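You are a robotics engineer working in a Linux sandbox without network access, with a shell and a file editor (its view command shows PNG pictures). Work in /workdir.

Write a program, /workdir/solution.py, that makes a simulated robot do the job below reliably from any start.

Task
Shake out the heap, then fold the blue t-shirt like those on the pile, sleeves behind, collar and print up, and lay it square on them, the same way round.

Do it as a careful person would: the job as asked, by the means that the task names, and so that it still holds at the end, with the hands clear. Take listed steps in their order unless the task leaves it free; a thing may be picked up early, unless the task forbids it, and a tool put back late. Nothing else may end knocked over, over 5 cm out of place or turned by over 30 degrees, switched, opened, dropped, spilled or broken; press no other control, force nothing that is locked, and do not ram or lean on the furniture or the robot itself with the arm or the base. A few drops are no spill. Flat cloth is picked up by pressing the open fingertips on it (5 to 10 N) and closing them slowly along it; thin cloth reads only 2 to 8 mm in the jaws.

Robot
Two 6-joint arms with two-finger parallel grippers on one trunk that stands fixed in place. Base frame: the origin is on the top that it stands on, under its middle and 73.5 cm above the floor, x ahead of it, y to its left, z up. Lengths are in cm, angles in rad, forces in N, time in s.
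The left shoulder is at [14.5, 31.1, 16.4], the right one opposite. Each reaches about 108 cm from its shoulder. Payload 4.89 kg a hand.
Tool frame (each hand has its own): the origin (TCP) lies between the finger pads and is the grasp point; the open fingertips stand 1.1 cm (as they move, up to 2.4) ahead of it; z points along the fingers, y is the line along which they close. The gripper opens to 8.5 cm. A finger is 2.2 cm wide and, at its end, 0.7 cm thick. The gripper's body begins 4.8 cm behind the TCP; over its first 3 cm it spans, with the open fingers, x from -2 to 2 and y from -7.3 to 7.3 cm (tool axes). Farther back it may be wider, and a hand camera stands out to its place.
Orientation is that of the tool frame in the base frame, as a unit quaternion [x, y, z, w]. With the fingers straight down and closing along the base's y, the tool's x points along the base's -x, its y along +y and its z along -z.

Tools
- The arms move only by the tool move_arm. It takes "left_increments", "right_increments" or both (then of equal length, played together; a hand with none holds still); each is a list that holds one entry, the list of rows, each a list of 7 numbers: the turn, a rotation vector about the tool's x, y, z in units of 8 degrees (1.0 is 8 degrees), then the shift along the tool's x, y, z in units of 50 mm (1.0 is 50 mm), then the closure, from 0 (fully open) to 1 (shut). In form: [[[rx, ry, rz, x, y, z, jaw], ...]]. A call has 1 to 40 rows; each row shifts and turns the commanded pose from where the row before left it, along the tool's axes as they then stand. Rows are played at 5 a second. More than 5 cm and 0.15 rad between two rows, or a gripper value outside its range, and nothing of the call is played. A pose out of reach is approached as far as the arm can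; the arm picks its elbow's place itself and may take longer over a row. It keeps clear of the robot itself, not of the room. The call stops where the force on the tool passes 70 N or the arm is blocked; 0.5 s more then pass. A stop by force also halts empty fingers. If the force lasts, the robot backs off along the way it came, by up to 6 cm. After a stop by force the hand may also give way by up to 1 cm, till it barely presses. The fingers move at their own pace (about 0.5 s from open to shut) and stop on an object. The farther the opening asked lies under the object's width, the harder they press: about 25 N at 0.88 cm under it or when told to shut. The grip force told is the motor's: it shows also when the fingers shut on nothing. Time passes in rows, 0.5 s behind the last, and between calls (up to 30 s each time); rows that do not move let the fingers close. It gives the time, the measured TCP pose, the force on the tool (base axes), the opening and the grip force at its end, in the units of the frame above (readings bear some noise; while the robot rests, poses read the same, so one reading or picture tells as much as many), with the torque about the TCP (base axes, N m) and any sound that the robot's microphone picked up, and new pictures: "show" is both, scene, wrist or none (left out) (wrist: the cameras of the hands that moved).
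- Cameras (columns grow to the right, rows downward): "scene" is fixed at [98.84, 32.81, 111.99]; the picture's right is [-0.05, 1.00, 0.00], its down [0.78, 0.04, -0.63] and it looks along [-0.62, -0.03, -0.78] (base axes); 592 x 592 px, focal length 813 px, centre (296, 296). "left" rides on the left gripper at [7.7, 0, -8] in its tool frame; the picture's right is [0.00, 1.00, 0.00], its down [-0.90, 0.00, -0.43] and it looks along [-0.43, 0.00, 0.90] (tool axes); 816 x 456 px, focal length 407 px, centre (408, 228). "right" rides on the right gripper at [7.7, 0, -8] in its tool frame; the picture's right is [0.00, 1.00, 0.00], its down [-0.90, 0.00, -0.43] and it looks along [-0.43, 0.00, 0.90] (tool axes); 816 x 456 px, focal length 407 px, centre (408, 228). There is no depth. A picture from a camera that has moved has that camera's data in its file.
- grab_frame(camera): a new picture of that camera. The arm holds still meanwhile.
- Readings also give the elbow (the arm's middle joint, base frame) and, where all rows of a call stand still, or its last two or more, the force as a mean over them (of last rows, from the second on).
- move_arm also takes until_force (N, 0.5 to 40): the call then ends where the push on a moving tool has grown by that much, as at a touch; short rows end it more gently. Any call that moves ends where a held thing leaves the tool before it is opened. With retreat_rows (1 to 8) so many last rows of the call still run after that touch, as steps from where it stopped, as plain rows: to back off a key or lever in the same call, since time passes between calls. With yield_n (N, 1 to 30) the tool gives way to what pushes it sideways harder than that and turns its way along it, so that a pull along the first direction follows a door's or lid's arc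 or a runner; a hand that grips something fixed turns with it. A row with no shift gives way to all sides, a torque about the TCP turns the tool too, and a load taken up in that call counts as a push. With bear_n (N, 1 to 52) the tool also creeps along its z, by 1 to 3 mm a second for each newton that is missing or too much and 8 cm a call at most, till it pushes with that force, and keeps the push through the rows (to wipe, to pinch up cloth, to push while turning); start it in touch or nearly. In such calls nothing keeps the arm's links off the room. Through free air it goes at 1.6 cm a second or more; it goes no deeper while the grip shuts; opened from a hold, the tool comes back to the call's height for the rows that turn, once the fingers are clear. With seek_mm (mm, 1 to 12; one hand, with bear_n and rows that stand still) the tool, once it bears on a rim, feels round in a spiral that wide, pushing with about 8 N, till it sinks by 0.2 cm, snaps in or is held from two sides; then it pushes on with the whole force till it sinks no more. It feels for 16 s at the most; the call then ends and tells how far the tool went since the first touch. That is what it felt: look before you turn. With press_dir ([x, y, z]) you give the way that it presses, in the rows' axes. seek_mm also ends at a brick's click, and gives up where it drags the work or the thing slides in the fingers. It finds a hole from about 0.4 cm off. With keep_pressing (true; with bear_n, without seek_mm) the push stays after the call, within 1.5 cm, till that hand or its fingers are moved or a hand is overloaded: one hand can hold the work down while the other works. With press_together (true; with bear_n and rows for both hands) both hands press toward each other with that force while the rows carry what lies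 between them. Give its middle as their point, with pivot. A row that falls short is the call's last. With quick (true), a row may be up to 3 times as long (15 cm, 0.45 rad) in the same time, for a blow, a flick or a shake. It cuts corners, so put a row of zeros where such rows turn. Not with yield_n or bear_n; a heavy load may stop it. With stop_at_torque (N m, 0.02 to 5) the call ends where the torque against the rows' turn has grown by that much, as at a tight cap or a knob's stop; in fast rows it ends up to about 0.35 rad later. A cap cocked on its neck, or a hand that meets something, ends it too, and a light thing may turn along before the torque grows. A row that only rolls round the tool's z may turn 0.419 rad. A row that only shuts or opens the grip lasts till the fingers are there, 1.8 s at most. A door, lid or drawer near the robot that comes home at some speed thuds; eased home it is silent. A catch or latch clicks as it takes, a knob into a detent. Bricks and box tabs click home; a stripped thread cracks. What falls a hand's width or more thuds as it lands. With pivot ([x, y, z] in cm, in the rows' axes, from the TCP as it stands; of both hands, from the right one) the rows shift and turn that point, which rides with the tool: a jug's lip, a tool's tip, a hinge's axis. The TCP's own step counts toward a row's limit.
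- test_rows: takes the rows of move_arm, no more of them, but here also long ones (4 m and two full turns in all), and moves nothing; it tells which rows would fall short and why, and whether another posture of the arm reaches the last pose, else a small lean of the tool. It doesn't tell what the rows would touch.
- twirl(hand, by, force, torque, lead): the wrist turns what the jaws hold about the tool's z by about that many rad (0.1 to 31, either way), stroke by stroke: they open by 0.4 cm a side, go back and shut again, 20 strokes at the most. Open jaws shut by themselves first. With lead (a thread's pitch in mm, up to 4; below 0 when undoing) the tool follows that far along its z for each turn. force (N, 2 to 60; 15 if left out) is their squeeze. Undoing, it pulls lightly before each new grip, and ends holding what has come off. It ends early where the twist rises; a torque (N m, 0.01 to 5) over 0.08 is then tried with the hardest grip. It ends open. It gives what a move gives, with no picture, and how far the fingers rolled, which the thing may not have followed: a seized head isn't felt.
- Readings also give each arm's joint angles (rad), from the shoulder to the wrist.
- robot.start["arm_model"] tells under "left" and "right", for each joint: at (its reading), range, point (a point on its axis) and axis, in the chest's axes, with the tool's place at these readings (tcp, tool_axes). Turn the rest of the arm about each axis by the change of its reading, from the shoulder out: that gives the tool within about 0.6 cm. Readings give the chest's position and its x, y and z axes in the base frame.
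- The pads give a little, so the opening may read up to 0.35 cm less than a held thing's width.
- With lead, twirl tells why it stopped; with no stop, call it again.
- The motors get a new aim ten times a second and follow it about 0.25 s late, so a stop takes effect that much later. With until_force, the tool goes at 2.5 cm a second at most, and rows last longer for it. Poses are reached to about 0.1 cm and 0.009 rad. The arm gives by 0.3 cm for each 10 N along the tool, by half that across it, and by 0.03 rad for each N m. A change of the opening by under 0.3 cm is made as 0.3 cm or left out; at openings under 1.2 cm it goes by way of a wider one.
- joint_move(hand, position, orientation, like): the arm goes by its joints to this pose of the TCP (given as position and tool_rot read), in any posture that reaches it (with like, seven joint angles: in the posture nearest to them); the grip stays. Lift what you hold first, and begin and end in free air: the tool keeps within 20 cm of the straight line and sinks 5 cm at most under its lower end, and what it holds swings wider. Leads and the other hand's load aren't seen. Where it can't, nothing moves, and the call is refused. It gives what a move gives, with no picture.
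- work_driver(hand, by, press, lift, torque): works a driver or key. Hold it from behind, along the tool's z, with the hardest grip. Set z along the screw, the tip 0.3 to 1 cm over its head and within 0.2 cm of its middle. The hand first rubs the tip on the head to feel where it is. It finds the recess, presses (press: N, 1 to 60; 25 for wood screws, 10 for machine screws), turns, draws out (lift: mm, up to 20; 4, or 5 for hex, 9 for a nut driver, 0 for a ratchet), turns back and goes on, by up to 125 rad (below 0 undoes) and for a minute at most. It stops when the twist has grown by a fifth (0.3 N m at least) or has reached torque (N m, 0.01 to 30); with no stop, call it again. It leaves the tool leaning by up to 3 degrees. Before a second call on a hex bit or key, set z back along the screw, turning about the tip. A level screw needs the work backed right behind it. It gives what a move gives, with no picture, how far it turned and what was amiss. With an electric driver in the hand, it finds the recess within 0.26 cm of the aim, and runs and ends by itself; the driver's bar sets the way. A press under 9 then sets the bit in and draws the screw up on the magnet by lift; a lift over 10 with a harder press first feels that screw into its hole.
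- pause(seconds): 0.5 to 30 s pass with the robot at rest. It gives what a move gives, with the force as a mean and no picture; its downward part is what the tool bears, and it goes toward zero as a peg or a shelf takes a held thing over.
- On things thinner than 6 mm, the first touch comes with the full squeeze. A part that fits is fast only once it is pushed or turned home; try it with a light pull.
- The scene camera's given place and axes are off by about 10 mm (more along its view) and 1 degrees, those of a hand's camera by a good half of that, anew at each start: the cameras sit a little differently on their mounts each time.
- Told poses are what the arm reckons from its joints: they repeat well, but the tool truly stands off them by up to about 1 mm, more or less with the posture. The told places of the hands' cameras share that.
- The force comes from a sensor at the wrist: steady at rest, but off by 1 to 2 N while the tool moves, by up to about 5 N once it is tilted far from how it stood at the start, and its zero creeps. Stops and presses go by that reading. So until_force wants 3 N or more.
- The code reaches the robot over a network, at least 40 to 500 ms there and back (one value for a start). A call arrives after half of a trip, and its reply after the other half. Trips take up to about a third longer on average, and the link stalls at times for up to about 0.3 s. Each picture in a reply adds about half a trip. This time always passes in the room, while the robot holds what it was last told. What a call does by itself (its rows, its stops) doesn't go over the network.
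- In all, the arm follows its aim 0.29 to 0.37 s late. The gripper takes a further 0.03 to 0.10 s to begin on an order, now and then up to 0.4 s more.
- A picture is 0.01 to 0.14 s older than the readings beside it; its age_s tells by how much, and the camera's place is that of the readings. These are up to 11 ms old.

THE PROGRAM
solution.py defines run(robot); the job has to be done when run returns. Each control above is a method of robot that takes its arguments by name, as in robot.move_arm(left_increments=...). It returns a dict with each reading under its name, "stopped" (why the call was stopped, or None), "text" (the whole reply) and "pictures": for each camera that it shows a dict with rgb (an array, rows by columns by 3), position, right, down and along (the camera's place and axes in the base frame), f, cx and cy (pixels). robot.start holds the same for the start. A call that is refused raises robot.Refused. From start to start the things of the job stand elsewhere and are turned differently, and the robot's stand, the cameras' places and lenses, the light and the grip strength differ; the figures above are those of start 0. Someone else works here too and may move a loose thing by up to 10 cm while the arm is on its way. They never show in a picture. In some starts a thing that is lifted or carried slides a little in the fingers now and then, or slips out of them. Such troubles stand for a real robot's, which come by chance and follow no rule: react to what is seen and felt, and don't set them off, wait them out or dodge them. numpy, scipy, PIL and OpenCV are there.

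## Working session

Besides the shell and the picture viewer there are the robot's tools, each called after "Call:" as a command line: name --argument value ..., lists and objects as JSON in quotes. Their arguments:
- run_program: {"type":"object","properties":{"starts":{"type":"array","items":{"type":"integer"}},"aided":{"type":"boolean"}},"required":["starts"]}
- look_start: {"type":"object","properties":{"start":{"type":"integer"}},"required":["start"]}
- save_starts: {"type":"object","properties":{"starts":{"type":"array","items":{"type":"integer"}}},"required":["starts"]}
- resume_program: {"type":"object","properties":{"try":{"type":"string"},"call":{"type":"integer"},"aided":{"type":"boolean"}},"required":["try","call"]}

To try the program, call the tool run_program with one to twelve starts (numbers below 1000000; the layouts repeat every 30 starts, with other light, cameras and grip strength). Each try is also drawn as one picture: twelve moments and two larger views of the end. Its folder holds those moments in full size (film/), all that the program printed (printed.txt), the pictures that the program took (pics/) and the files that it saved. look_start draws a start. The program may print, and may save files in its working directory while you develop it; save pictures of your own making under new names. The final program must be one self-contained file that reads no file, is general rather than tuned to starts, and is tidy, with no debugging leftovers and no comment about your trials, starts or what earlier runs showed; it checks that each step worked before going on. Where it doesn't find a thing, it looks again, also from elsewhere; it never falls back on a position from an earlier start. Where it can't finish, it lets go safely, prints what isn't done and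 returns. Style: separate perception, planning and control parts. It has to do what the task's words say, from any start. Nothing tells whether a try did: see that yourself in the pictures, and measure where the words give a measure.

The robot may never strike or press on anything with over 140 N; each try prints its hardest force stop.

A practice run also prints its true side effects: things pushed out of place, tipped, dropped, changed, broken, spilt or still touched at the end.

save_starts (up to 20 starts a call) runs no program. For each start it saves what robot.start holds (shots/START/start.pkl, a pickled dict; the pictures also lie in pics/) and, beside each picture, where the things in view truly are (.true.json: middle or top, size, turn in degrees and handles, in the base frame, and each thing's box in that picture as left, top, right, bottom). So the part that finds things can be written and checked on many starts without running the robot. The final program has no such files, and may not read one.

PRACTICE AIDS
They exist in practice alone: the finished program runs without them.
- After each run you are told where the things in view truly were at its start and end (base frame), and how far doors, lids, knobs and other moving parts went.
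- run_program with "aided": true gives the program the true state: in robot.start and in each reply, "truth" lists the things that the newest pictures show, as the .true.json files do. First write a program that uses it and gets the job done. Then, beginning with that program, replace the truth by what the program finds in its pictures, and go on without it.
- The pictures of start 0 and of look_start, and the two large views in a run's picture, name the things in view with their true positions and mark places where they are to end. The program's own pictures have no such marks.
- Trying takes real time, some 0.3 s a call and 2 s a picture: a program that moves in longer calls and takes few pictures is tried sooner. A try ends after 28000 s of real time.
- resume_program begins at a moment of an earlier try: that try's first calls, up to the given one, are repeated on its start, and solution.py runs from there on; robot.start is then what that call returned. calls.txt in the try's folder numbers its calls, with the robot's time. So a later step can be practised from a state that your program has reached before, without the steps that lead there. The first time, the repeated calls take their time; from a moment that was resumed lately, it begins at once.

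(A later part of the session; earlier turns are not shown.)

```bash
cd /workdir/dev; cat p0_head.py p1_see.py p2_arm.py
```

```text
"""Shake out a heaped t-shirt, fold it like those on the pile and lay it on them.

Lengths are in cm and angles in rad, in the robot's base frame.
"""
from dataclasses import dataclass, replace
from itertools import permutations, product

import cv2
import numpy as np
from scipy import ndimage
from scipy.optimize import least_squares, minimize
from scipy.spatial.transform import Rotation

HANDS = ("left", "right")
DEG = np.pi / 180
UP = np.array([0.0, 0.0, 1.0])


class Setback(Exception):
    """A step did not work; the job may still be done another way."""


class NoWay(Setback):
    """The arms cannot get there."""


def unit(v):
    v = np.asarray(v, float)
    return v / (np.linalg.norm(v, axis=-1, keepdims=True) + 1e-12)


def wrap(angle):
    return (angle + np.pi) % (2 * np.pi) - np.pi


def heading(v):
    return float(np.arctan2(v[1], v[0]))


def direction(angle):
    return np.array([np.cos(angle), np.sin(angle)])


def across(v):
    """The flat vector v turned a quarter to the left."""
    return np.array([-v[1], v[0]])


def at(xy, z):
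    return np.array([xy[0], xy[1], z], float)


def other(hand):
    return "left" if hand == "right" else "right"

# ======================================================================================
# Perception
# ======================================================================================

CAMERA_PLACE = np.array([7.7, 0.0, -8.0])                                           # in the tool frame
CAMERA_AXES = np.array([[0, 1, 0], [-0.9027, 0, -0.4302], [-0.4302, 0, 0.9027]]).T  # right, down, along
SCALE = 5                            # cells of a top view in a cm
CORNER = np.array([-4.0, -72.0])     # where its first cell lies
CELLS = np.stack(np.mgrid[:72 * SCALE, :152 * SCALE], -1) / SCALE + CORNER


@dataclass
class Room:
    """The table's front edge and the walls behind and left of the robot."""
    front: float
    left: float
    back: float


class Picture:
    """A picture with its camera; mount is the error of the camera's told place and axes."""

    def __init__(self, data, mount=np.zeros(6)):
        self.data, self.rgb = data, np.asarray(data["rgb"], np.float32)
        axes = np.column_stack([data["right"], data["down"], data["along"]])
        self.place = np.asarray(data["position"], float) + axes @ mount[:3]
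        self.axes = axes @ Rotation.from_rotvec(mount[3:]).as_matrix()
        self.f, self.centre = data["f"], np.array([data["cx"], data["cy"]]) - 0.5

    def pixels(self, points):
        local = (points - self.place) @ self.axes
        return self.f * local[..., :2] / np.maximum(local[..., 2:], 1e-3) + self.centre

    def on_level(self, pixels, z):
        """Where the rays through these pixels meet the level z."""
        flat = (np.asarray(pixels, float) - self.centre) / self.f
        rays = np.concatenate([flat, np.ones_like(flat[..., :1])], -1) @ self.axes.T
        return (self.place + rays * (z - self.place[2]) / rays[..., 2:])[..., :2]

    def from_above(self, z):
        """The picture redrawn as a top view of the level z, and which cells it shows."""
        pixels = self.pixels(np.dstack([CELLS, np.full(CELLS.shape[:2], z)])).astype(np.float32)
        flat = (pixels - self.centre) / self.f
        shown = (pixels > 1).all(-1) & (pixels < np.array(self.rgb.shape[1::-1]) - 2).all(-1)
        shown &= (flat[..., 1] < 0.14) | (np.abs(flat[..., 0]) < 0.3)       # not behind the open fingers
        return cv2.remap(cv2.GaussianBlur(self.rgb, (0, 0), 0.7), pixels, None, cv2.INTER_LINEAR), shown


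def blueness(rgb):
    return np.log((rgb[..., 2] + 8) / (rgb[..., 0] + 8))


def disc(radius):
    size = 2 * int(round(radius * SCALE)) + 1
    return cv2.getStructuringElement(cv2.MORPH_ELLIPSE, (size, size))


def sample(field, points):
    """A top view's values at these places."""
    cells = np.moveaxis((np.asarray(points, float) - CORNER) * SCALE, -1, 0)
    return ndimage.map_coordinates(field, cells.reshape(2, -1), order=1, mode="nearest").reshape(cells.shape[1:])


class Blob:
    """A piece of cloth as it shows from above."""

    def __init__(self, mask):
        self.mask, self.points = mask, CELLS[mask]
        self.area, self.centre = mask.sum() / SCALE ** 2, self.points.mean(0)
        inside, outside = (cv2.distanceTransform(m.astype(np.uint8), cv2.DIST_L2, 5) for m in (mask, ~mask))
        self.depth = (inside - outside - np.where(mask, 0.5, -0.5)) / SCALE       # how far inside the outline

    def nearest(self, point, margin):
        """The nearest place that lies that far inside."""
        points = CELLS[self.depth >= min(margin, self.depth.max())]
        return points[np.argmin(np.linalg.norm(points - point, axis=1))]

    def edge(self, start, way):
        """Where a line from start leaves the cloth."""
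        line = start + np.arange(0, 70, 0.1)[:, None] * way
        return line[np.argmax(sample(self.depth, line) < 0)]

# ======================================================================================
# Planning: arm poses and paths
# ======================================================================================

FINGERTIP = 2.3                      # from the TCP to the ends of the shut fingers
FULL_OPENING = 8.5
FINGERS_DOWN = Rotation.from_quat([0, 1, 0, 0])
BASES = {"left": np.array([6.0, 42.0]), "right": np.array([6.0, -42.0])}
SHOULDER_Z, UPPER_ARM, FOREARM, SIDESTEP, WRIST, HAND = 16.4, 42.5, 39.2, 13.4, 10.0, 24.2
JOINT_LOW = np.array([-2.85, -1.55, 0.30, -1.05, 0.30, -2.95])
JOINT_HIGH = np.array([2.85, 1.85, 2.78, 4.65, 2.85, 2.95])
BALL_RADII = np.array([7, 6, 6.3, 6.6, 6.6, 5, 5, 5, 6.6, 6.6, 6.6, 4.2, 4.2, 4.2,
                       4.7, 4.7, 4.7, 4.7, 4.7, 4.3, 3.2, 3.2, 2.6, 1.8])
INNER_BALLS, SHOULDER_BALLS, LINK_BALLS, HAND_BALLS = slice(0, 9), slice(0, 8), slice(5, 19), slice(17, 24)
MAST = np.array([[4.0 - 0.2 * z, 0.0, z] for z in range(4, 100, 8)])
FRAMES = 6                           # checked poses on each leg of a route
LEANS = np.array([(a, b) for a in range(-80, 81, 10) for b in range(-80, 81, 10) if np.hypot(a, b) < 82]) * DEG


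@dataclass
class Grip:
    """Where and how to pinch."""
    point: np.ndarray
    yaw: float
    slack: float                     # how far the hand's yaw may be off
    opening: float = 3.0


@dataclass
class Station:
    """A place of the line between the hands: its middle, height and heading, and a lean to wish for."""
    middle: np.ndarray
    z: float
    angle: float = np.pi / 2
    lean: tuple = (0, 0)


@dataclass
class Pose:
    """Where the fingertips are, how the hand is turned and leaned, and its opening."""
    point: np.ndarray
    yaw: float                       # the jaws close along direction(yaw + 90 degrees)
    lean: np.ndarray                 # flat vector: the way the fingers point, times the angle
    opening: float
    free: bool = False               # whether the planner may choose another lean

    def rotation(self):
        tilt = Rotation.from_rotvec([self.lean[1], -self.lean[0], 0])
        return tilt * Rotation.from_rotvec([0, 0, self.yaw]) * FINGERS_DOWN

    def tcp(self):
        return self.point - self.rotation().apply([0, 0, FINGERTIP])

    def shifted(self, shift, free=False):
        return replace(self, point=self.point + shift, free=free)

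    @staticmethod
    def of_tool(hand, tcp, rotation, opening=None):
        fingers = rotation.apply(UP)
        lean = unit(fingers[:2]) * np.arccos(np.clip(-fingers[2], -1, 1))
        upright = Rotation.from_rotvec([-lean[1], lean[0], 0]) * rotation
        point = tcp + FINGERTIP * fingers
        yaw = heading(-upright.apply([1, 0, 0]))
        middle = neutral_yaw(hand, tcp - HAND * fingers)
        return Pose(point, middle + wrap(yaw - middle), lean, opening)


def neutral_yaw(hand, point):
    """The yaw that leaves the last joint in the middle of its range."""
    out = point[:2] - BASES[hand]
    offset = np.arcsin(min(1.0, SIDESTEP / np.linalg.norm(out)))
    return heading(out) + (offset if hand == "left" else -offset)


def postures(hand, poses):
    """Joint angles for these poses (elbow up), and balls that cover the arm in each."""
    mirror = np.array([1, 1 if hand == "right" else -1, 1.0])
    leans, yaws = np.array([p.lean for p in poses]), np.array([p.yaw for p in poses])
    tilts = Rotation.from_rotvec(np.column_stack([leans[:, 1], -leans[:, 0], 0 * yaws])).as_matrix()
    axes = tilts @ Rotation.from_rotvec(yaws[:, None] * UP).as_matrix() @ FINGERS_DOWN.as_matrix()
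    x, y, z = (axes[:, :, k] * mirror for k in range(3))
    root = at(BASES["right"], SHOULDER_Z)
    tcp = np.array([p.point for p in poses]) * mirror - FINGERTIP * z - root
    wrist = tcp - HAND * z
    radius = np.hypot(wrist[:, 0], wrist[:, 1])
    pan = np.arctan2(wrist[:, 1], wrist[:, 0]) - np.arcsin(np.minimum(1, SIDESTEP / radius))
    out = np.column_stack([np.cos(pan), np.sin(pan), 0 * pan])
    side = np.cross(UP, out)
    link = unit(np.cross(z, side))
    end = wrist - WRIST * link
    ahead = (end * out).sum(1)
    cosine = (ahead ** 2 + end[:, 2] ** 2 - UPPER_ARM ** 2 - FOREARM ** 2) / (2 * UPPER_ARM * FOREARM)
    bend = np.arccos(np.clip(cosine, -1, 1))
    lift = np.arctan2(ahead, end[:, 2]) - np.arctan2(FOREARM * np.sin(bend), UPPER_ARM + FOREARM * np.cos(bend))
    joints = np.column_stack([
        np.where(radius > SIDESTEP + 3, pan, np.inf), lift, bend,
        lift + bend - np.arctan2(-link[:, 2], (link * out).sum(1)),
        np.arccos(np.clip((z * side).sum(1), -1, 1)),
        np.arctan2((np.cross(x, link) * z).sum(1), -(link * x).sum(1))])
    elbow = UPPER_ARM * (np.sin(lift)[:, None] * out + np.cos(lift)[:, None] * UP)
    fore = end - SIDESTEP * side
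    zero = 0 * side
    balls = [zero - 13 * UP, zero - 6 * UP, zero, 10 * side, 15.5 * side]
    balls += [SIDESTEP * side + k * elbow for k in (0.25, 0.5, 0.75)]
    balls += [elbow + k * side for k in (15.5, 8, -1)]
    balls += [elbow + k * (fore - elbow) for k in (0.25, 0.5, 0.75)]
    balls += [fore - side, fore + 6 * side, end, wrist - z, wrist + 6 * z, tcp - 12 * z,
              tcp - 6 * z + 3.5 * y, tcp - 6 * z - 3.5 * y, tcp + 8.3 * x - 9 * z, tcp - z]
    return joints, (np.stack(balls, 1) + root) * mirror


def gap_between(balls, radii, others, other_radii):
    squares = (balls ** 2).sum(-1)[..., None] + (others ** 2).sum(-1)[..., None, :] - 2 * balls @ others.swapaxes(-1, -2)
    return (np.sqrt(np.abs(squares)) - radii[:, None] - other_radii).min(axis=(1, 2))


class Planner:
    """Finds hand poses and paths that keep the arms off the walls and each other."""

    def __init__(self, room):
        self.room = room

    def clearance(self, hand, poses, partner=None):
        """The least room (cm) that the arm has in each pose; negative where it has none."""
        joints, balls = postures(hand, poses)
        moving = balls[:, 3:]
        gaps = [np.minimum(joints - JOINT_LOW, JOINT_HIGH - joints).min(1) * 20,
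                (moving[..., 0] - BALL_RADII[3:]).min(1) - self.room.back,
                self.room.left - (moving[..., 1] + BALL_RADII[3:]).max(1),
                (balls[:, LINK_BALLS, 2] - BALL_RADII[LINK_BALLS]).min(1) - 8,
                (balls[:, 19:23, 2] - BALL_RADII[19:23]).min(1) + 1,
                gap_between(balls[:, HAND_BALLS], BALL_RADII[HAND_BALLS],
                            balls[:, INNER_BALLS], BALL_RADII[INNER_BALLS]) - 0.5,
                gap_between(moving, BALL_RADII[3:], MAST, np.full(len(MAST), 5.0))]
        if partner is not None:
            gaps.append(gap_between(balls, BALL_RADII, postures(other(hand), partner)[1], BALL_RADII) - 1.5)
        return np.min(gaps, axis=0)

    def best_of(self, hand, options, costs, partner=None):
        """The cheapest pose that is clear, and what it costs."""
        room = self.clearance(hand, options, None if partner is None else [partner])
        costs = np.where(room > 0.3, costs + 0.12 * np.clip(4 - room, 0, 4) ** 2, np.inf)
        best = int(np.argmin(costs))
        if not np.isfinite(costs[best]):
            raise NoWay(f"the {hand} hand cannot reach {np.round(options[0].point)}")
        return options[best], float(costs[best])

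    def is_clear(self, paths, now):
        for hand, path in paths.items():
            partner = paths.get(other(hand), [now[other(hand)]])
            start = self.clearance(hand, [now[hand]], [now[other(hand)]])[0]
            if self.clearance(hand, path, partner).min() < min(-0.7, start - 0.5):
                return False
        return True

    def discomfort(self, hand, poses, partners, cloths):
        """What it costs that the arm has little room, or that its shoulder brushes hanging cloth."""
        room = self.clearance(hand, poses, partners)
        costs = 0.05 * np.clip(4 - room, 0, 30) ** 2 + 3 * np.clip(0.5 - room, 0, 30)
        if cloths:
            shoulders = postures(hand, poses)[1][:, SHOULDER_BALLS]
            costs += 0.1 * np.clip(1 - gap_between(shoulders, BALL_RADII[SHOULDER_BALLS], np.array(cloths), 0), 0, None)
        return costs

    def leaned(self, hand, frames, partners, cloths):
        """The frames with their free leans chosen for a smooth path that is clear and near the wishes."""
        if self.discomfort(hand, frames, partners, cloths)[1:].max() < 0.1:
            return frames
        choices = [frame.lean + LEANS[np.linalg.norm(frame.lean + LEANS, axis=1) < 82 * DEG] if frame.free
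                   else frame.lean[None] for frame in frames]
        totals, came_from = np.zeros(1), []
        for k in range(1, len(frames)):
            options = [replace(frames[k], lean=lean) for lean in choices[k]]
            costs = self.discomfort(hand, options, partners and partners[k:k + 1], cloths and cloths[k:k + 1])
            costs += 0.5 * np.linalg.norm(choices[k] - frames[k].lean, axis=1)
            steps = totals[:, None] + 6 * ((choices[k - 1][:, None] - choices[k]) ** 2).sum(-1)
            came_from.append(steps.argmin(0))
            totals = steps.min(0) + costs
        picks = [int(totals.argmin())]
        for links in came_from[::-1]:
            picks.insert(0, links[picks[0]])
        return [replace(frame, lean=leans[k]) for frame, leans, k in zip(frames, choices, picks)]

    def route(self, now, stops, step, turn, swing=False, hanging=False):
        """Rows of poses through a list of goals: straight, or swung round the arms' bases."""
        moving = [h for h in HANDS if any(h in stop for stop in stops)]
        wishes = {h: [now[h]] for h in HANDS}
        for stop in stops:
            for hand, frames in wishes.items():
                start, goal = frames[-1], stop.get(hand, frames[-1])
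                frames += [replace(blend(hand, start, goal, k / FRAMES, swing), free=True) for k in range(1, FRAMES)]
                frames.append(goal)
        cloths = hanging and [np.array([(a.point + k * (b.point - a.point)) * [1, 1, height]
                                        for k in np.linspace(0, 1, 8) for height in np.linspace(0, 1, 7)])
                              for a, b in zip(*wishes.values())]
        for order in (moving[::-1], moving)[:len(moving)]:
            frames = {h: wishes[h] for h in HANDS if h not in moving}
            for hand in (*order, *order)[:2 * len(order) - 1]:
                frames[hand] = self.leaned(hand, wishes[hand], frames.get(other(hand)), cloths)
            legs = [paced({h: frames[h][k:k + FRAMES + 1] for h in moving}, step, turn)
                    for k in range(0, FRAMES * len(stops), FRAMES)]
            paths = {h: [pose for leg in legs for pose in leg[h]] for h in moving}
            if self.is_clear(paths, now):
                return paths
        raise NoWay("no clear path")

    def pinch_pose(self, hand, grip, flip, partner=None):
        """A pose with both fingertips level on the grip's point, and what it costs."""
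        options, costs = [], []
        middle = neutral_yaw(hand, grip.point)
        for off in np.arange(-6, 7) * 15 * DEG:
            if abs(off) <= grip.slack + 1e-6:
                yaw = middle + wrap(grip.yaw + flip - middle) + off
                for lean in np.arange(-40, 41, 10) * DEG:
                    options.append(Pose(grip.point, yaw, lean * direction(yaw), grip.opening))
                    costs.append(1.5 * abs(off) + 1.5 * abs(lean) + 0.2 * abs(yaw - middle))
        return self.best_of(hand, options, np.array(costs), partner)

    def pinch_poses(self, grips):
        """The ways in which one or both hands can take these grips, each with its cost."""
        ways = []
        for flips in product((0, np.pi), repeat=len(grips)):
            found = []
            for order in permutations(zip(grips, flips)):
                poses, total = {}, 0.0
                try:
                    for hand, flip in order:
                        poses[hand], cost = self.pinch_pose(hand, grips[hand], flip, poses.get(other(hand)))
                        total += cost
                except NoWay:
                    continue
                found.append((total, poses))
            ways += sorted(found, key=lambda way: way[0])[:1]
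        return ways

    def viewpoint(self, eye, target, yaw=0.0):
        """A pose of the left hand that looks at target from eye, or from as near to it as it reaches."""
        eye, shares = np.asarray(eye, float), np.linspace(0, 1, 21)
        within_reach = np.array([eye[0], 25.0, 0.7 * eye[2]])
        options = [camera_pose("left", eye + share * (within_reach - eye), target, yaw) for share in shares]
        return self.best_of("left", options, 5 * shares)[0]


def blend(hand, a, b, share, swing=False):
    """The pose that share of the way from a to b."""
    point = a.point + share * (b.point - a.point)
    if swing:
        start, end = a.point[:2] - BASES[hand], b.point[:2] - BASES[hand]
        radius = np.linalg.norm(start) * (1 - share) + np.linalg.norm(end) * share
        point = at(BASES[hand] + radius * direction(heading(start) + share * wrap(heading(end) - heading(start))),
                   point[2])
    return Pose(point, a.yaw + share * (b.yaw - a.yaw), a.lean + share * (b.lean - a.lean),
                b.opening)


def through(poses, stations, span=None):
    """Goals that take the cloth, held by both hands in these poses, through the stations."""
    line = (poses["left"].point - poses["right"].point)[:2]
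    half = (span or np.linalg.norm(line)) / 2
    middle, angle, stops = (poses["left"].point + poses["right"].point) / 2, heading(line), []
    for station in stations:
        turn, shift = wrap(station.angle - angle), at(station.middle, station.z) - middle
        count = 1 + int(abs(turn) / (50 * DEG))
        for _ in range(count):
            middle, angle = middle + shift / count, angle + turn / count
            stops.append({h: Pose(middle + at(sign * half * direction(angle), 0), poses[h].yaw + angle - heading(line),
                                  np.array(station.lean, float), 0.0, True) for h, sign in zip(HANDS, (1, -1))})
    return stops


def paced(frames, step, turn):
    """Even rows along the frames of each hand, none longer than step or turning more than turn."""
    lengths = np.max([[max(np.linalg.norm(b.tcp() - a.tcp()) / step,
                           (a.rotation().inv() * b.rotation()).magnitude() / turn, 1e-6)
                       for a, b in zip(poses, poses[1:])] for poses in frames.values()], axis=0)
    marks = np.append(0, np.cumsum(lengths))
    places = np.interp(np.linspace(0, marks[-1], int(np.ceil(marks[-1])) + 1)[1:], marks, np.arange(len(marks)))
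    places = [(min(int(place), len(lengths) - 1), place) for place in places]
    return {h: [blend(h, poses[k], poses[k + 1], place - k) for k, place in places] for h, poses in frames.items()}


def camera_pose(hand, eye, target, yaw):
    """The pose that puts the hand's camera at eye, looking at target."""
    along = unit(np.asarray(target, float) - eye)
    right = unit(np.cross(along, at(-direction(yaw), 0)))
    axes = np.column_stack([right, np.cross(along, right), along]) @ CAMERA_AXES.T
    rotation = Rotation.from_matrix(axes)
    return Pose.of_tool(hand, np.asarray(eye, float) - rotation.apply(CAMERA_PLACE), rotation, FULL_OPENING)
```

```bash
cd /workdir/dev; cat p4_ctl.py dbg.py ehelp.py e4.py build.sh
```

```text
# ======================================================================================
# Control: moving the hands
# ======================================================================================

CAREFUL = dict(step=4.6, turn=0.14)
BRISK = dict(step=8.0, turn=0.30)
HOVER = 13.0                         # fingertips pass over cloth and pile at this height
PRESS = 7.0                          # N, for pinching flat cloth


class Hands:
    """Plays planned paths on the robot and keeps track of what the hands do."""

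    def __init__(self, robot, planner):
        self.robot, self.planner, self.readings = robot, planner, robot.start
        self.opening = {h: 0.0 if robot.start[f"{h}_width"] < 2 else robot.start[f"{h}_width"] for h in HANDS}

    def tool(self, hand):
        return np.array(self.readings[f"{hand}_position"], float), Rotation.from_quat(self.readings[f"{hand}_tool_rot"])

    def pose(self, hand):
        return Pose.of_tool(hand, *self.tool(hand), self.opening[hand])

    def poses(self):
        return {h: self.pose(h) for h in HANDS}

    def holds(self, hand):
        return self.opening[hand] == 0 and self.readings[f"{hand}_width"] > 0.07

    def rows(self, hand, path):
        place, rotation = self.tool(hand)
        rows = []
        for pose in path:
            turn = (rotation.inv() * pose.rotation()).as_rotvec() / (8 * DEG)
            shift = rotation.inv().apply(pose.tcp() - place) / 5
            closure = np.clip(1 - pose.opening / FULL_OPENING, 0, 1)
            rows.append([float(v) for v in (*turn, *shift, closure)])
            place, rotation = pose.tcp(), pose.rotation()
        return rows

    def play(self, paths, rest=0, exact=True, **options):
        """Plays rows of poses; unless the call is meant to end early, it has to arrive."""
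        paths = {h: path + path[-1:] * rest for h, path in paths.items()}
        count = len(next(iter(paths.values())))
        for start in range(0, count, 38):
            part = {h: path[start:start + 38] for h, path in paths.items()}
            rows = {h: self.rows(h, path) for h, path in part.items()}
            longest = np.abs([[np.linalg.norm(r[:3]) * 8 * DEG / 0.15, np.linalg.norm(r[3:6])]
                              for hand_rows in rows.values() for r in hand_rows]).max()
            extra = {"quick": True} if longest > 0.995 else {}
            try:
                self.readings = self.robot.move_arm(**{f"{h}_increments": [r] for h, r in rows.items()},
                                                    **options, **extra)
            except self.robot.Refused as refusal:
                raise NoWay(str(refusal))
            for hand, path in part.items():
                self.opening[hand] = path[-1].opening
            if exact:
                for hand, path in part.items():
                    if np.linalg.norm(self.tool(hand)[0] - path[-1].tcp()) > 1.5:
                        raise Setback(f"the {hand} hand fell short ({self.readings['stopped']})")

    def move(self, *stops, pace=CAREFUL, hanging=False, **options):
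        self.play(self.planner.route(self.poses(), stops, hanging=hanging, **pace), **options)

    def travel(self, goals):
        """Takes empty hands up, across and down to their goals, together or in turn."""
        now = self.poses()
        raised, over = ({h: p[h].shifted(UP * (HOVER - p[h].point[2]), free=True) if p[h].point[2] < HOVER else p[h]
                         for h in goals} for p in (now, goals))
        plans = [[over]] + [[{h: over[h]} for h in order if h in goals] for order in (HANDS, HANDS[::-1])]
        plans += [[{h: resting_pose(h, now[h].opening) for h in goals}, over]]
        for plan in plans:
            stops = [raised] if any(now[h].point[2] < HOVER - 1 for h in goals) else []
            stops += plan + ([goals] if any(g.point[2] < HOVER for g in goals.values()) else [])
            try:
                paths = self.planner.route(now, stops, swing=True, **BRISK)
            except NoWay:
                continue
            return self.play(paths)
        raise NoWay("no clear way for the hands")

    def untwist(self, hand):
        """Brings a wrist that stands the other way round into the usual posture."""
        if self.readings[f"{hand}_joint angles"][5] > 0:
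            return
        pose = resting_pose(hand, self.opening[hand])
        joints = [float(v) for v in postures(hand, [pose])[0][0]]
        self.readings = self.robot.joint_move(hand=hand, position=[float(v) for v in pose.tcp()],
                                              orientation=[float(v) for v in pose.rotation().as_quat()],
                                              like=joints[:2] + [0.0] + joints[2:])

    def pinch(self, poses):
        """Presses the open fingertips on the cloth and shuts them slowly along it."""
        self.travel({h: p.shifted(UP * 4) for h, p in poses.items()})
        self.move({h: p.shifted(UP * 0.5) for h, p in poses.items()}, pace=dict(step=2.0, turn=0.14), exact=False)
        paths = {h: [replace(self.pose(h), opening=p.opening * share) for share in (1, 1, 0.6, 0.3, 0, 0, 0, 0, 0, 0)]
                 for h, p in poses.items()}
        self.play(paths, exact=False, bear_n=PRESS)
        if not all(self.holds(h) for h in poses):
            raise Setback("a pinch came up empty")

    def let_go(self, hands=HANDS, opening=2.5):
        """Opens the fingers a little and draws them out along their own line."""
        paths = {}
        for hand in hands:
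            pose = replace(self.pose(hand), opening=opening)
            back = -pose.rotation().apply(UP)
            paths[hand] = [pose, pose, pose.shifted(2 * back), pose.shifted(4 * back + UP * 2)]
        self.play(paths, exact=False)

    def carry(self, stations, span=None, **options):
        """Takes the cloth that hangs from both hands through the stations."""
        self.move(*through(self.poses(), stations, span), hanging=True, **options)
        if not all(self.holds(h) for h in HANDS):
            raise Setback("the cloth slipped out of a hand")

    def span(self):
        return float(np.linalg.norm(self.pose("left").point - self.pose("right").point))


def shake(hands, which, times=2):
    beats = [(3, 0, 7), (-3, 0, -5)] * times + [(0, 0, 0)]
    hands.play({h: [hands.pose(h).shifted(np.array(beat)) for beat in beats] for h in which}, exact=False)


def resting_pose(hand, opening=FULL_OPENING):
    """High over the table in front of the hand's own base."""
    return Pose(np.array([44.0, 32.0 if hand == "left" else -32.0, 38.0]), 0.0, np.zeros(2), opening)


# ---------------- dev only ----------------
import time, pickle
T0 = time.time(); LOG = []
def log(*a):
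    LOG.append(' '.join(str(x) for x in a)); open('log.txt', 'w').write('\n'.join(LOG) + '\n')
def truth(r):
    return [t for t in r.get('truth') or [] if t['name'] == 'blue t-shirt'][0]
class Spy:
    def __init__(s, robot): s.r = robot; s.start = robot.start; s.Refused = robot.Refused; s.n = 0; s.last = robot.start
    def __getattr__(s, name):
        def call(**kw):
            s.n += 1
            try: r = getattr(s.r, name)(**kw)
            except s.Refused as e:
                log(f'#{s.n} {name} REFUSED {e}'); raise
            s.last = r
            n = max([len(v[0]) for k, v in kw.items() if k.endswith('increments')] or [0])
            t = f"#{s.n} {name} {n} {[k for k in kw if not k.endswith('increments')]} t={r.get('time_s')} wall={time.time()-T0:.0f}"
            for h in HANDS:
                if h + '_position' in r: t += f" | {np.round(r[h+'_position'],1).tolist()} F{r[h+'_wrist_force']} w{r[h+'_width']} g{r[h+'_finger_force']}"
            if r['stopped']: t += ' STOP ' + r['stopped'][:110]
            for k in r:
                if 'short' in k: t += f' SHORT {k}: {r[k]}'
            for x in r.get('truth') or []:
                if x['name'] == 'blue t-shirt': t += f"\n      own {x['own_corners']} neck {x['neck']} open {x['lies_open']} top {x['top_z']}"
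            log(t)
            return r
        return call
LAYOUTS = [[39.54, 51.25, 34.83], [37.88, 52.43, 36.03], [36.2, 53.81, 29.36], [41.82, 46.84, 30.17], [41.45, 53.22, 27.46], [43.08, 66.54, 29.38], [48.64, 53.15, 29.51], [29.21, 37.31, 31.5], [41.87, 46.5, 31.2], [45.48, 52.51, 34.99], [35.4, 43.48, 28.98], [47.32, 54.45, 37.01], [44.57, 55.38, 28.27], [33.75, 49.26, 45.0], [28.25, 38.1, 34.31], [50.67, 56.68, 32.8], [47.64, 51.76, 31.79], [28.35, 38.11, 27.07], [47.49, 55.55, 28.14], [42.41, 46.04, 33.11], [48.51, 28.17, 36.08], [29.09, 37.49, 27.18], [37.41, 46.12, 26.74], [42.64, 50.05, 32.33], [48.14, 58.32, 35.82], [47.42, 52.7, 35.81], [48.2, 59.33, 27.15], [58.59, 34.52, 27.06], [46.04, 59.18, 30.43], [48.57, 52.84, 37.01]]
def layout(robot):
    return int(np.argmin(np.linalg.norm(np.array(LAYOUTS)-robot.start['left_position'],axis=1)))

def frame(r):
    t = truth(r); c = np.array(t['own_corners'])[:, :2]; neck = np.array(t['neck'][:2])
    u = unit(c[1]-c[0]); m = (c[0]+c[1])/2; v = across(u); up = (neck-m)@v > 0
    return c, neck, m, u, (v if up else -v), up
def choose(H, options):
    """options: (extra cost, pl, pr, slack, opening, stations, span)"""
    ways = []
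    for o in options:
        a = heading(o[1]-o[2])
        if abs(wrap(o[5][-1].angle-a)) > 130*DEG: continue
        ways += [(c+o[0]+0.3*abs(wrap(o[5][-1].angle-a)), p, o) for c, p in H.planner.pinch_poses({'left': Grip(at(o[1], 0), a, o[3], o[4]), 'right': Grip(at(o[2], 0), a, o[3], o[4])})]
    for i, (c, p, o) in enumerate(sorted(ways, key=lambda w: w[0])):
        try: H.planner.route(p, through(p, [rise(p)]+o[5], o[6]), hanging=True, **CAREFUL)
        except NoWay: continue
        log('PINCH', i, round(c, 2), {h: (x.point[:2].round(1).tolist(), round(x.yaw/DEG), (x.lean/DEG).round().tolist()) for h, x in p.items()})
        H.pinch(p); return o
    raise NoWay(f'no hold of {len(ways)}')
def rise(p):
    l, r = p['left'].point, p['right'].point
    return Station((l+r)[:2]/2, 5, heading(l-r))
def outward(yc, depth, x0, x1, extra):
    P = lambda x: np.array([x, yc])
    return [Station(P(36.), depth+extra+5), Station(P(x0), depth+extra+1), Station(P(x0), depth), Station(P(x1), 1.0)]
def lay(H, o, stretch=None, shakes=2, more=0, peek=False):
    st = o[5]; span = H.span()+more
    H.carry([rise(H.poses()), st[0]])
    if stretch:
        H.carry([st[0]], stretch, exact=False, until_force=3); span = H.span()-1; log('SPAN', span); H.carry([st[0]], span)
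    if shakes: shake(H, HANDS, shakes)
    if peek: H.robot.grab_frame(camera='scene')
    H.carry(st[1:], span); H.let_go()

def park(): return Pose(np.array([44., -45, 48]), 0.0, np.zeros(2), 3.5)
class St: pass
def see(H, pile, y, room):
    H.travel({'left': H.planner.viewpoint(np.array([room.front-8, y, 58]), [room.front-16, y, 0], 0.0), 'right': Pose(np.array([40., min(y-55, -25), 40]), 0.0, np.zeros(2), 3.5)})
    r = H.robot.grab_frame(camera='left'); s = St(); s.r = r
    s.c, s.neck, s.m, s.u, s.v, s.up = frame(r)
    rgb, shown = Picture(r['pictures']['left']).from_above(0.5); b = cv2.GaussianBlur(blueness(rgb), (0, 0), 1)
    d = CELLS-pile.c
    ok = shown & (CELLS[..., 0] > 9) & ~((np.abs(d@pile.out) < 15) & (np.abs(d@across(pile.out)) < 13))
    lo, hi = np.percentile(b[ok & (CELLS[..., 0] < room.front) & (np.abs(CELLS[..., 1]-y) < 30)], [20, 95])
    m = cv2.morphologyEx(((b > hi-0.35*(hi-lo)) & ok).astype(np.uint8), cv2.MORPH_OPEN, disc(0.4))
    lab, n = ndimage.label(m); m = lab == 1+np.argmax(np.bincount(lab.ravel())[1:])
    s.blob = Blob(ndimage.binary_fill_holes(cv2.morphologyEx(m.astype(np.uint8), cv2.MORPH_CLOSE, disc(0.8))))
    log('SEE area', round(s.blob.area), 'centre', s.blob.centre.round(1), 'up', s.up)
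    return s
def both(a, b, *rest): return [(0, a, b, *rest), (0, b, a, *rest)]
def onto_pile(H, s, pile, lean, opening):
    v = s.v2; u = across(v); opts = []; top = 5.3
    for sign in (1, -1):
        o = s.neck+sign*u*9.2-v*10
        a = s.blob.edge(o, -v)+v*1.8; b = s.neck+sign*u*9.2-v*2.2      # fold edge, shoulder
        w = -sign*across(-pile.out); length = (s.neck-a)@v+1.8+2.3; log('LENGTH', length)
        mid = pile.c+pile.out*(length/2-1.8-np.linalg.norm(a-b)/2); here = (a+b)/2
        zr = top+20.5-opening/2
        for (pl, pr, d) in ((b, a, -pile.out), (a, b, pile.out)):
            ang = heading(d)
            st = [Station(here-sign*u*8, 26, heading(pl-pr)), Station(here-sign*u*8, top+37, heading(pl-pr)), Station(mid-w*6, top+37, ang),
                  Station(mid-w*6, zr+16, ang), Station(mid+w*9.2, zr, ang), Station(mid-w*(9.2-opening/2*(0.9 if lean else 0.6)), top+1.0+lean, ang, w*lean)]
            opts.append((0.0, pl, pr, 0, opening, st, None))
    st = choose(H, opts)[5]; span = H.span()
    H.carry([rise(H.poses())]+st[:3], span, rest=3); H.robot.grab_frame(camera='scene')
    H.carry(st[3:5], span, rest=2); H.carry(st[5:], span); log('END', {h: (p.point.round(1).tolist(), (p.lean/DEG).round().tolist()) for h, p in H.poses().items()}); H.let_go()
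def pile_look(H, pile):
    eye = np.array([pile.c[0]+6, pile.c[1], 42])
    H.travel({'right': park(), 'left': H.planner.viewpoint(eye, at(pile.c, 4), 0.0)})
    return H.robot.grab_frame(camera='left')
def job(robot, k, V):
    room = Room(57.5, 55, -24) if k in (20, 27) else Room(52.5, 73, -28)
    H = Hands(robot, Planner(room))
    for h in HANDS: H.untwist(h)
    t = [t for t in robot.start['truth'] if t['name'].startswith('folded')][0]; log(t)
    pile = St(); pile.c = np.array(t['centre'][:2]); pile.out = direction((t['yaw']-90)*DEG)
    y0 = max(pile.c[1]+15, -12); yl = min(y0+21, 27) if k not in (20, 27) else 8; F = room.front
    s = see(H, pile, 22, room); cen = np.array(truth(s.r)['centre'][:2])
    a, b = s.c[2]+unit(cen-s.c[2])*0.5, s.c[3]+unit(cen-s.c[3])*0.5
    lay(H, choose(H, [(0, *((a, b) if V[0] else (b, a)), 90*DEG, 3.5, outward(yl, 33, 17, 49.5, 0), 46)]), 52)
    s = see(H, pile, yl, room)
    corners = lambda s: [s.blob.nearest(c+unit(s.m-c)*1.5+s.v*1.5, 1.4) for c in s.c[:2]]
    path = outward(yl-2, 45, V[3], 58, 3)
    o = choose(H, both(*corners(s), 45*DEG, 3.0, path, None))
    if not s.up:
        lay(H, o, more=0.7, peek=True)
    else:
        H.carry([rise(H.poses()), path[0]]); robot.grab_frame(camera='scene')
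        ye = max(y0+6, 8); P = lambda y: np.array([34., y])
        H.carry([Station(P(ye+22), 46, 0.0), Station(P(ye+22), 24, 0.0), Station(P(ye), 1, 0.0)]); was = H.pose('right').point[:2]; H.let_go()
        s = see(H, pile, yl, room); a, b = sorted(corners(s), key=lambda p: np.linalg.norm(p-was))
        lay(H, choose(H, [(0, a, b, 45*DEG, 3.0, path, None)]), more=0.7, peek=True)
    s = see(H, pile, yl, room)
    o = s.neck-s.v*21.0; a, b = (s.blob.edge(o, s.u*g)-s.u*g*1.5 for g in (1, -1))
    pl, pr = (a, b) if (a-b)@across(-s.v) > 0 else (b, a)
    lay(H, choose(H, [(0, pl, pr, 15*DEG, 3.0, outward(min(y0+20, 27), 24.5, 20, 48, 4), None)]), shakes=0, more=0.5)
    s = see(H, pile, yl, room); s.v2 = across(s.u)*np.sign(across(s.u)@(s.neck-s.blob.centre))
    onto_pile(H, s, pile, V[1]*DEG, V[2])
    r = pile_look(H, pile); t = truth(r); print(k, V, t['top_z'])
    H.travel({'left': H.planner.viewpoint(at(pile.c+[20, 24], 24), at(pile.c, 4), 0.6)}); robot.grab_frame(camera='left')
def run(robot):
    k = layout(robot); robot = Spy(robot)
    V = {2: (1, 0, 4.5, 15), 7: (1, 45, 4.5, 12), 8: (1, 0, 6, 12), 10: (1, 45, 6, 13), 11: (1, 45, 8, 12), 13: (1, 25, 5, 13),
         14: (1, 25, 4, 12), 15: (1, 45, 5, 14), 16: (0, 25, 6, 12), 17: (0, 45, 4, 12), 19: (0, 25, 8, 14), 22: (0, 0, 5, 14)}[k]
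    try: job(robot, k, V)
    except Exception as e:
        import traceback; log(traceback.format_exc()); print(k, V, 'FAILED', repr(e))
#!/bin/bash
cd /workdir/dev; cat p0_head.py p1_see.py p2_arm.py $(ls p3_*.py 2>/dev/null) p4_ctl.py $(ls p5_*.py 2>/dev/null) > lib.py; cat lib.py "$@" > ../solution.py
```

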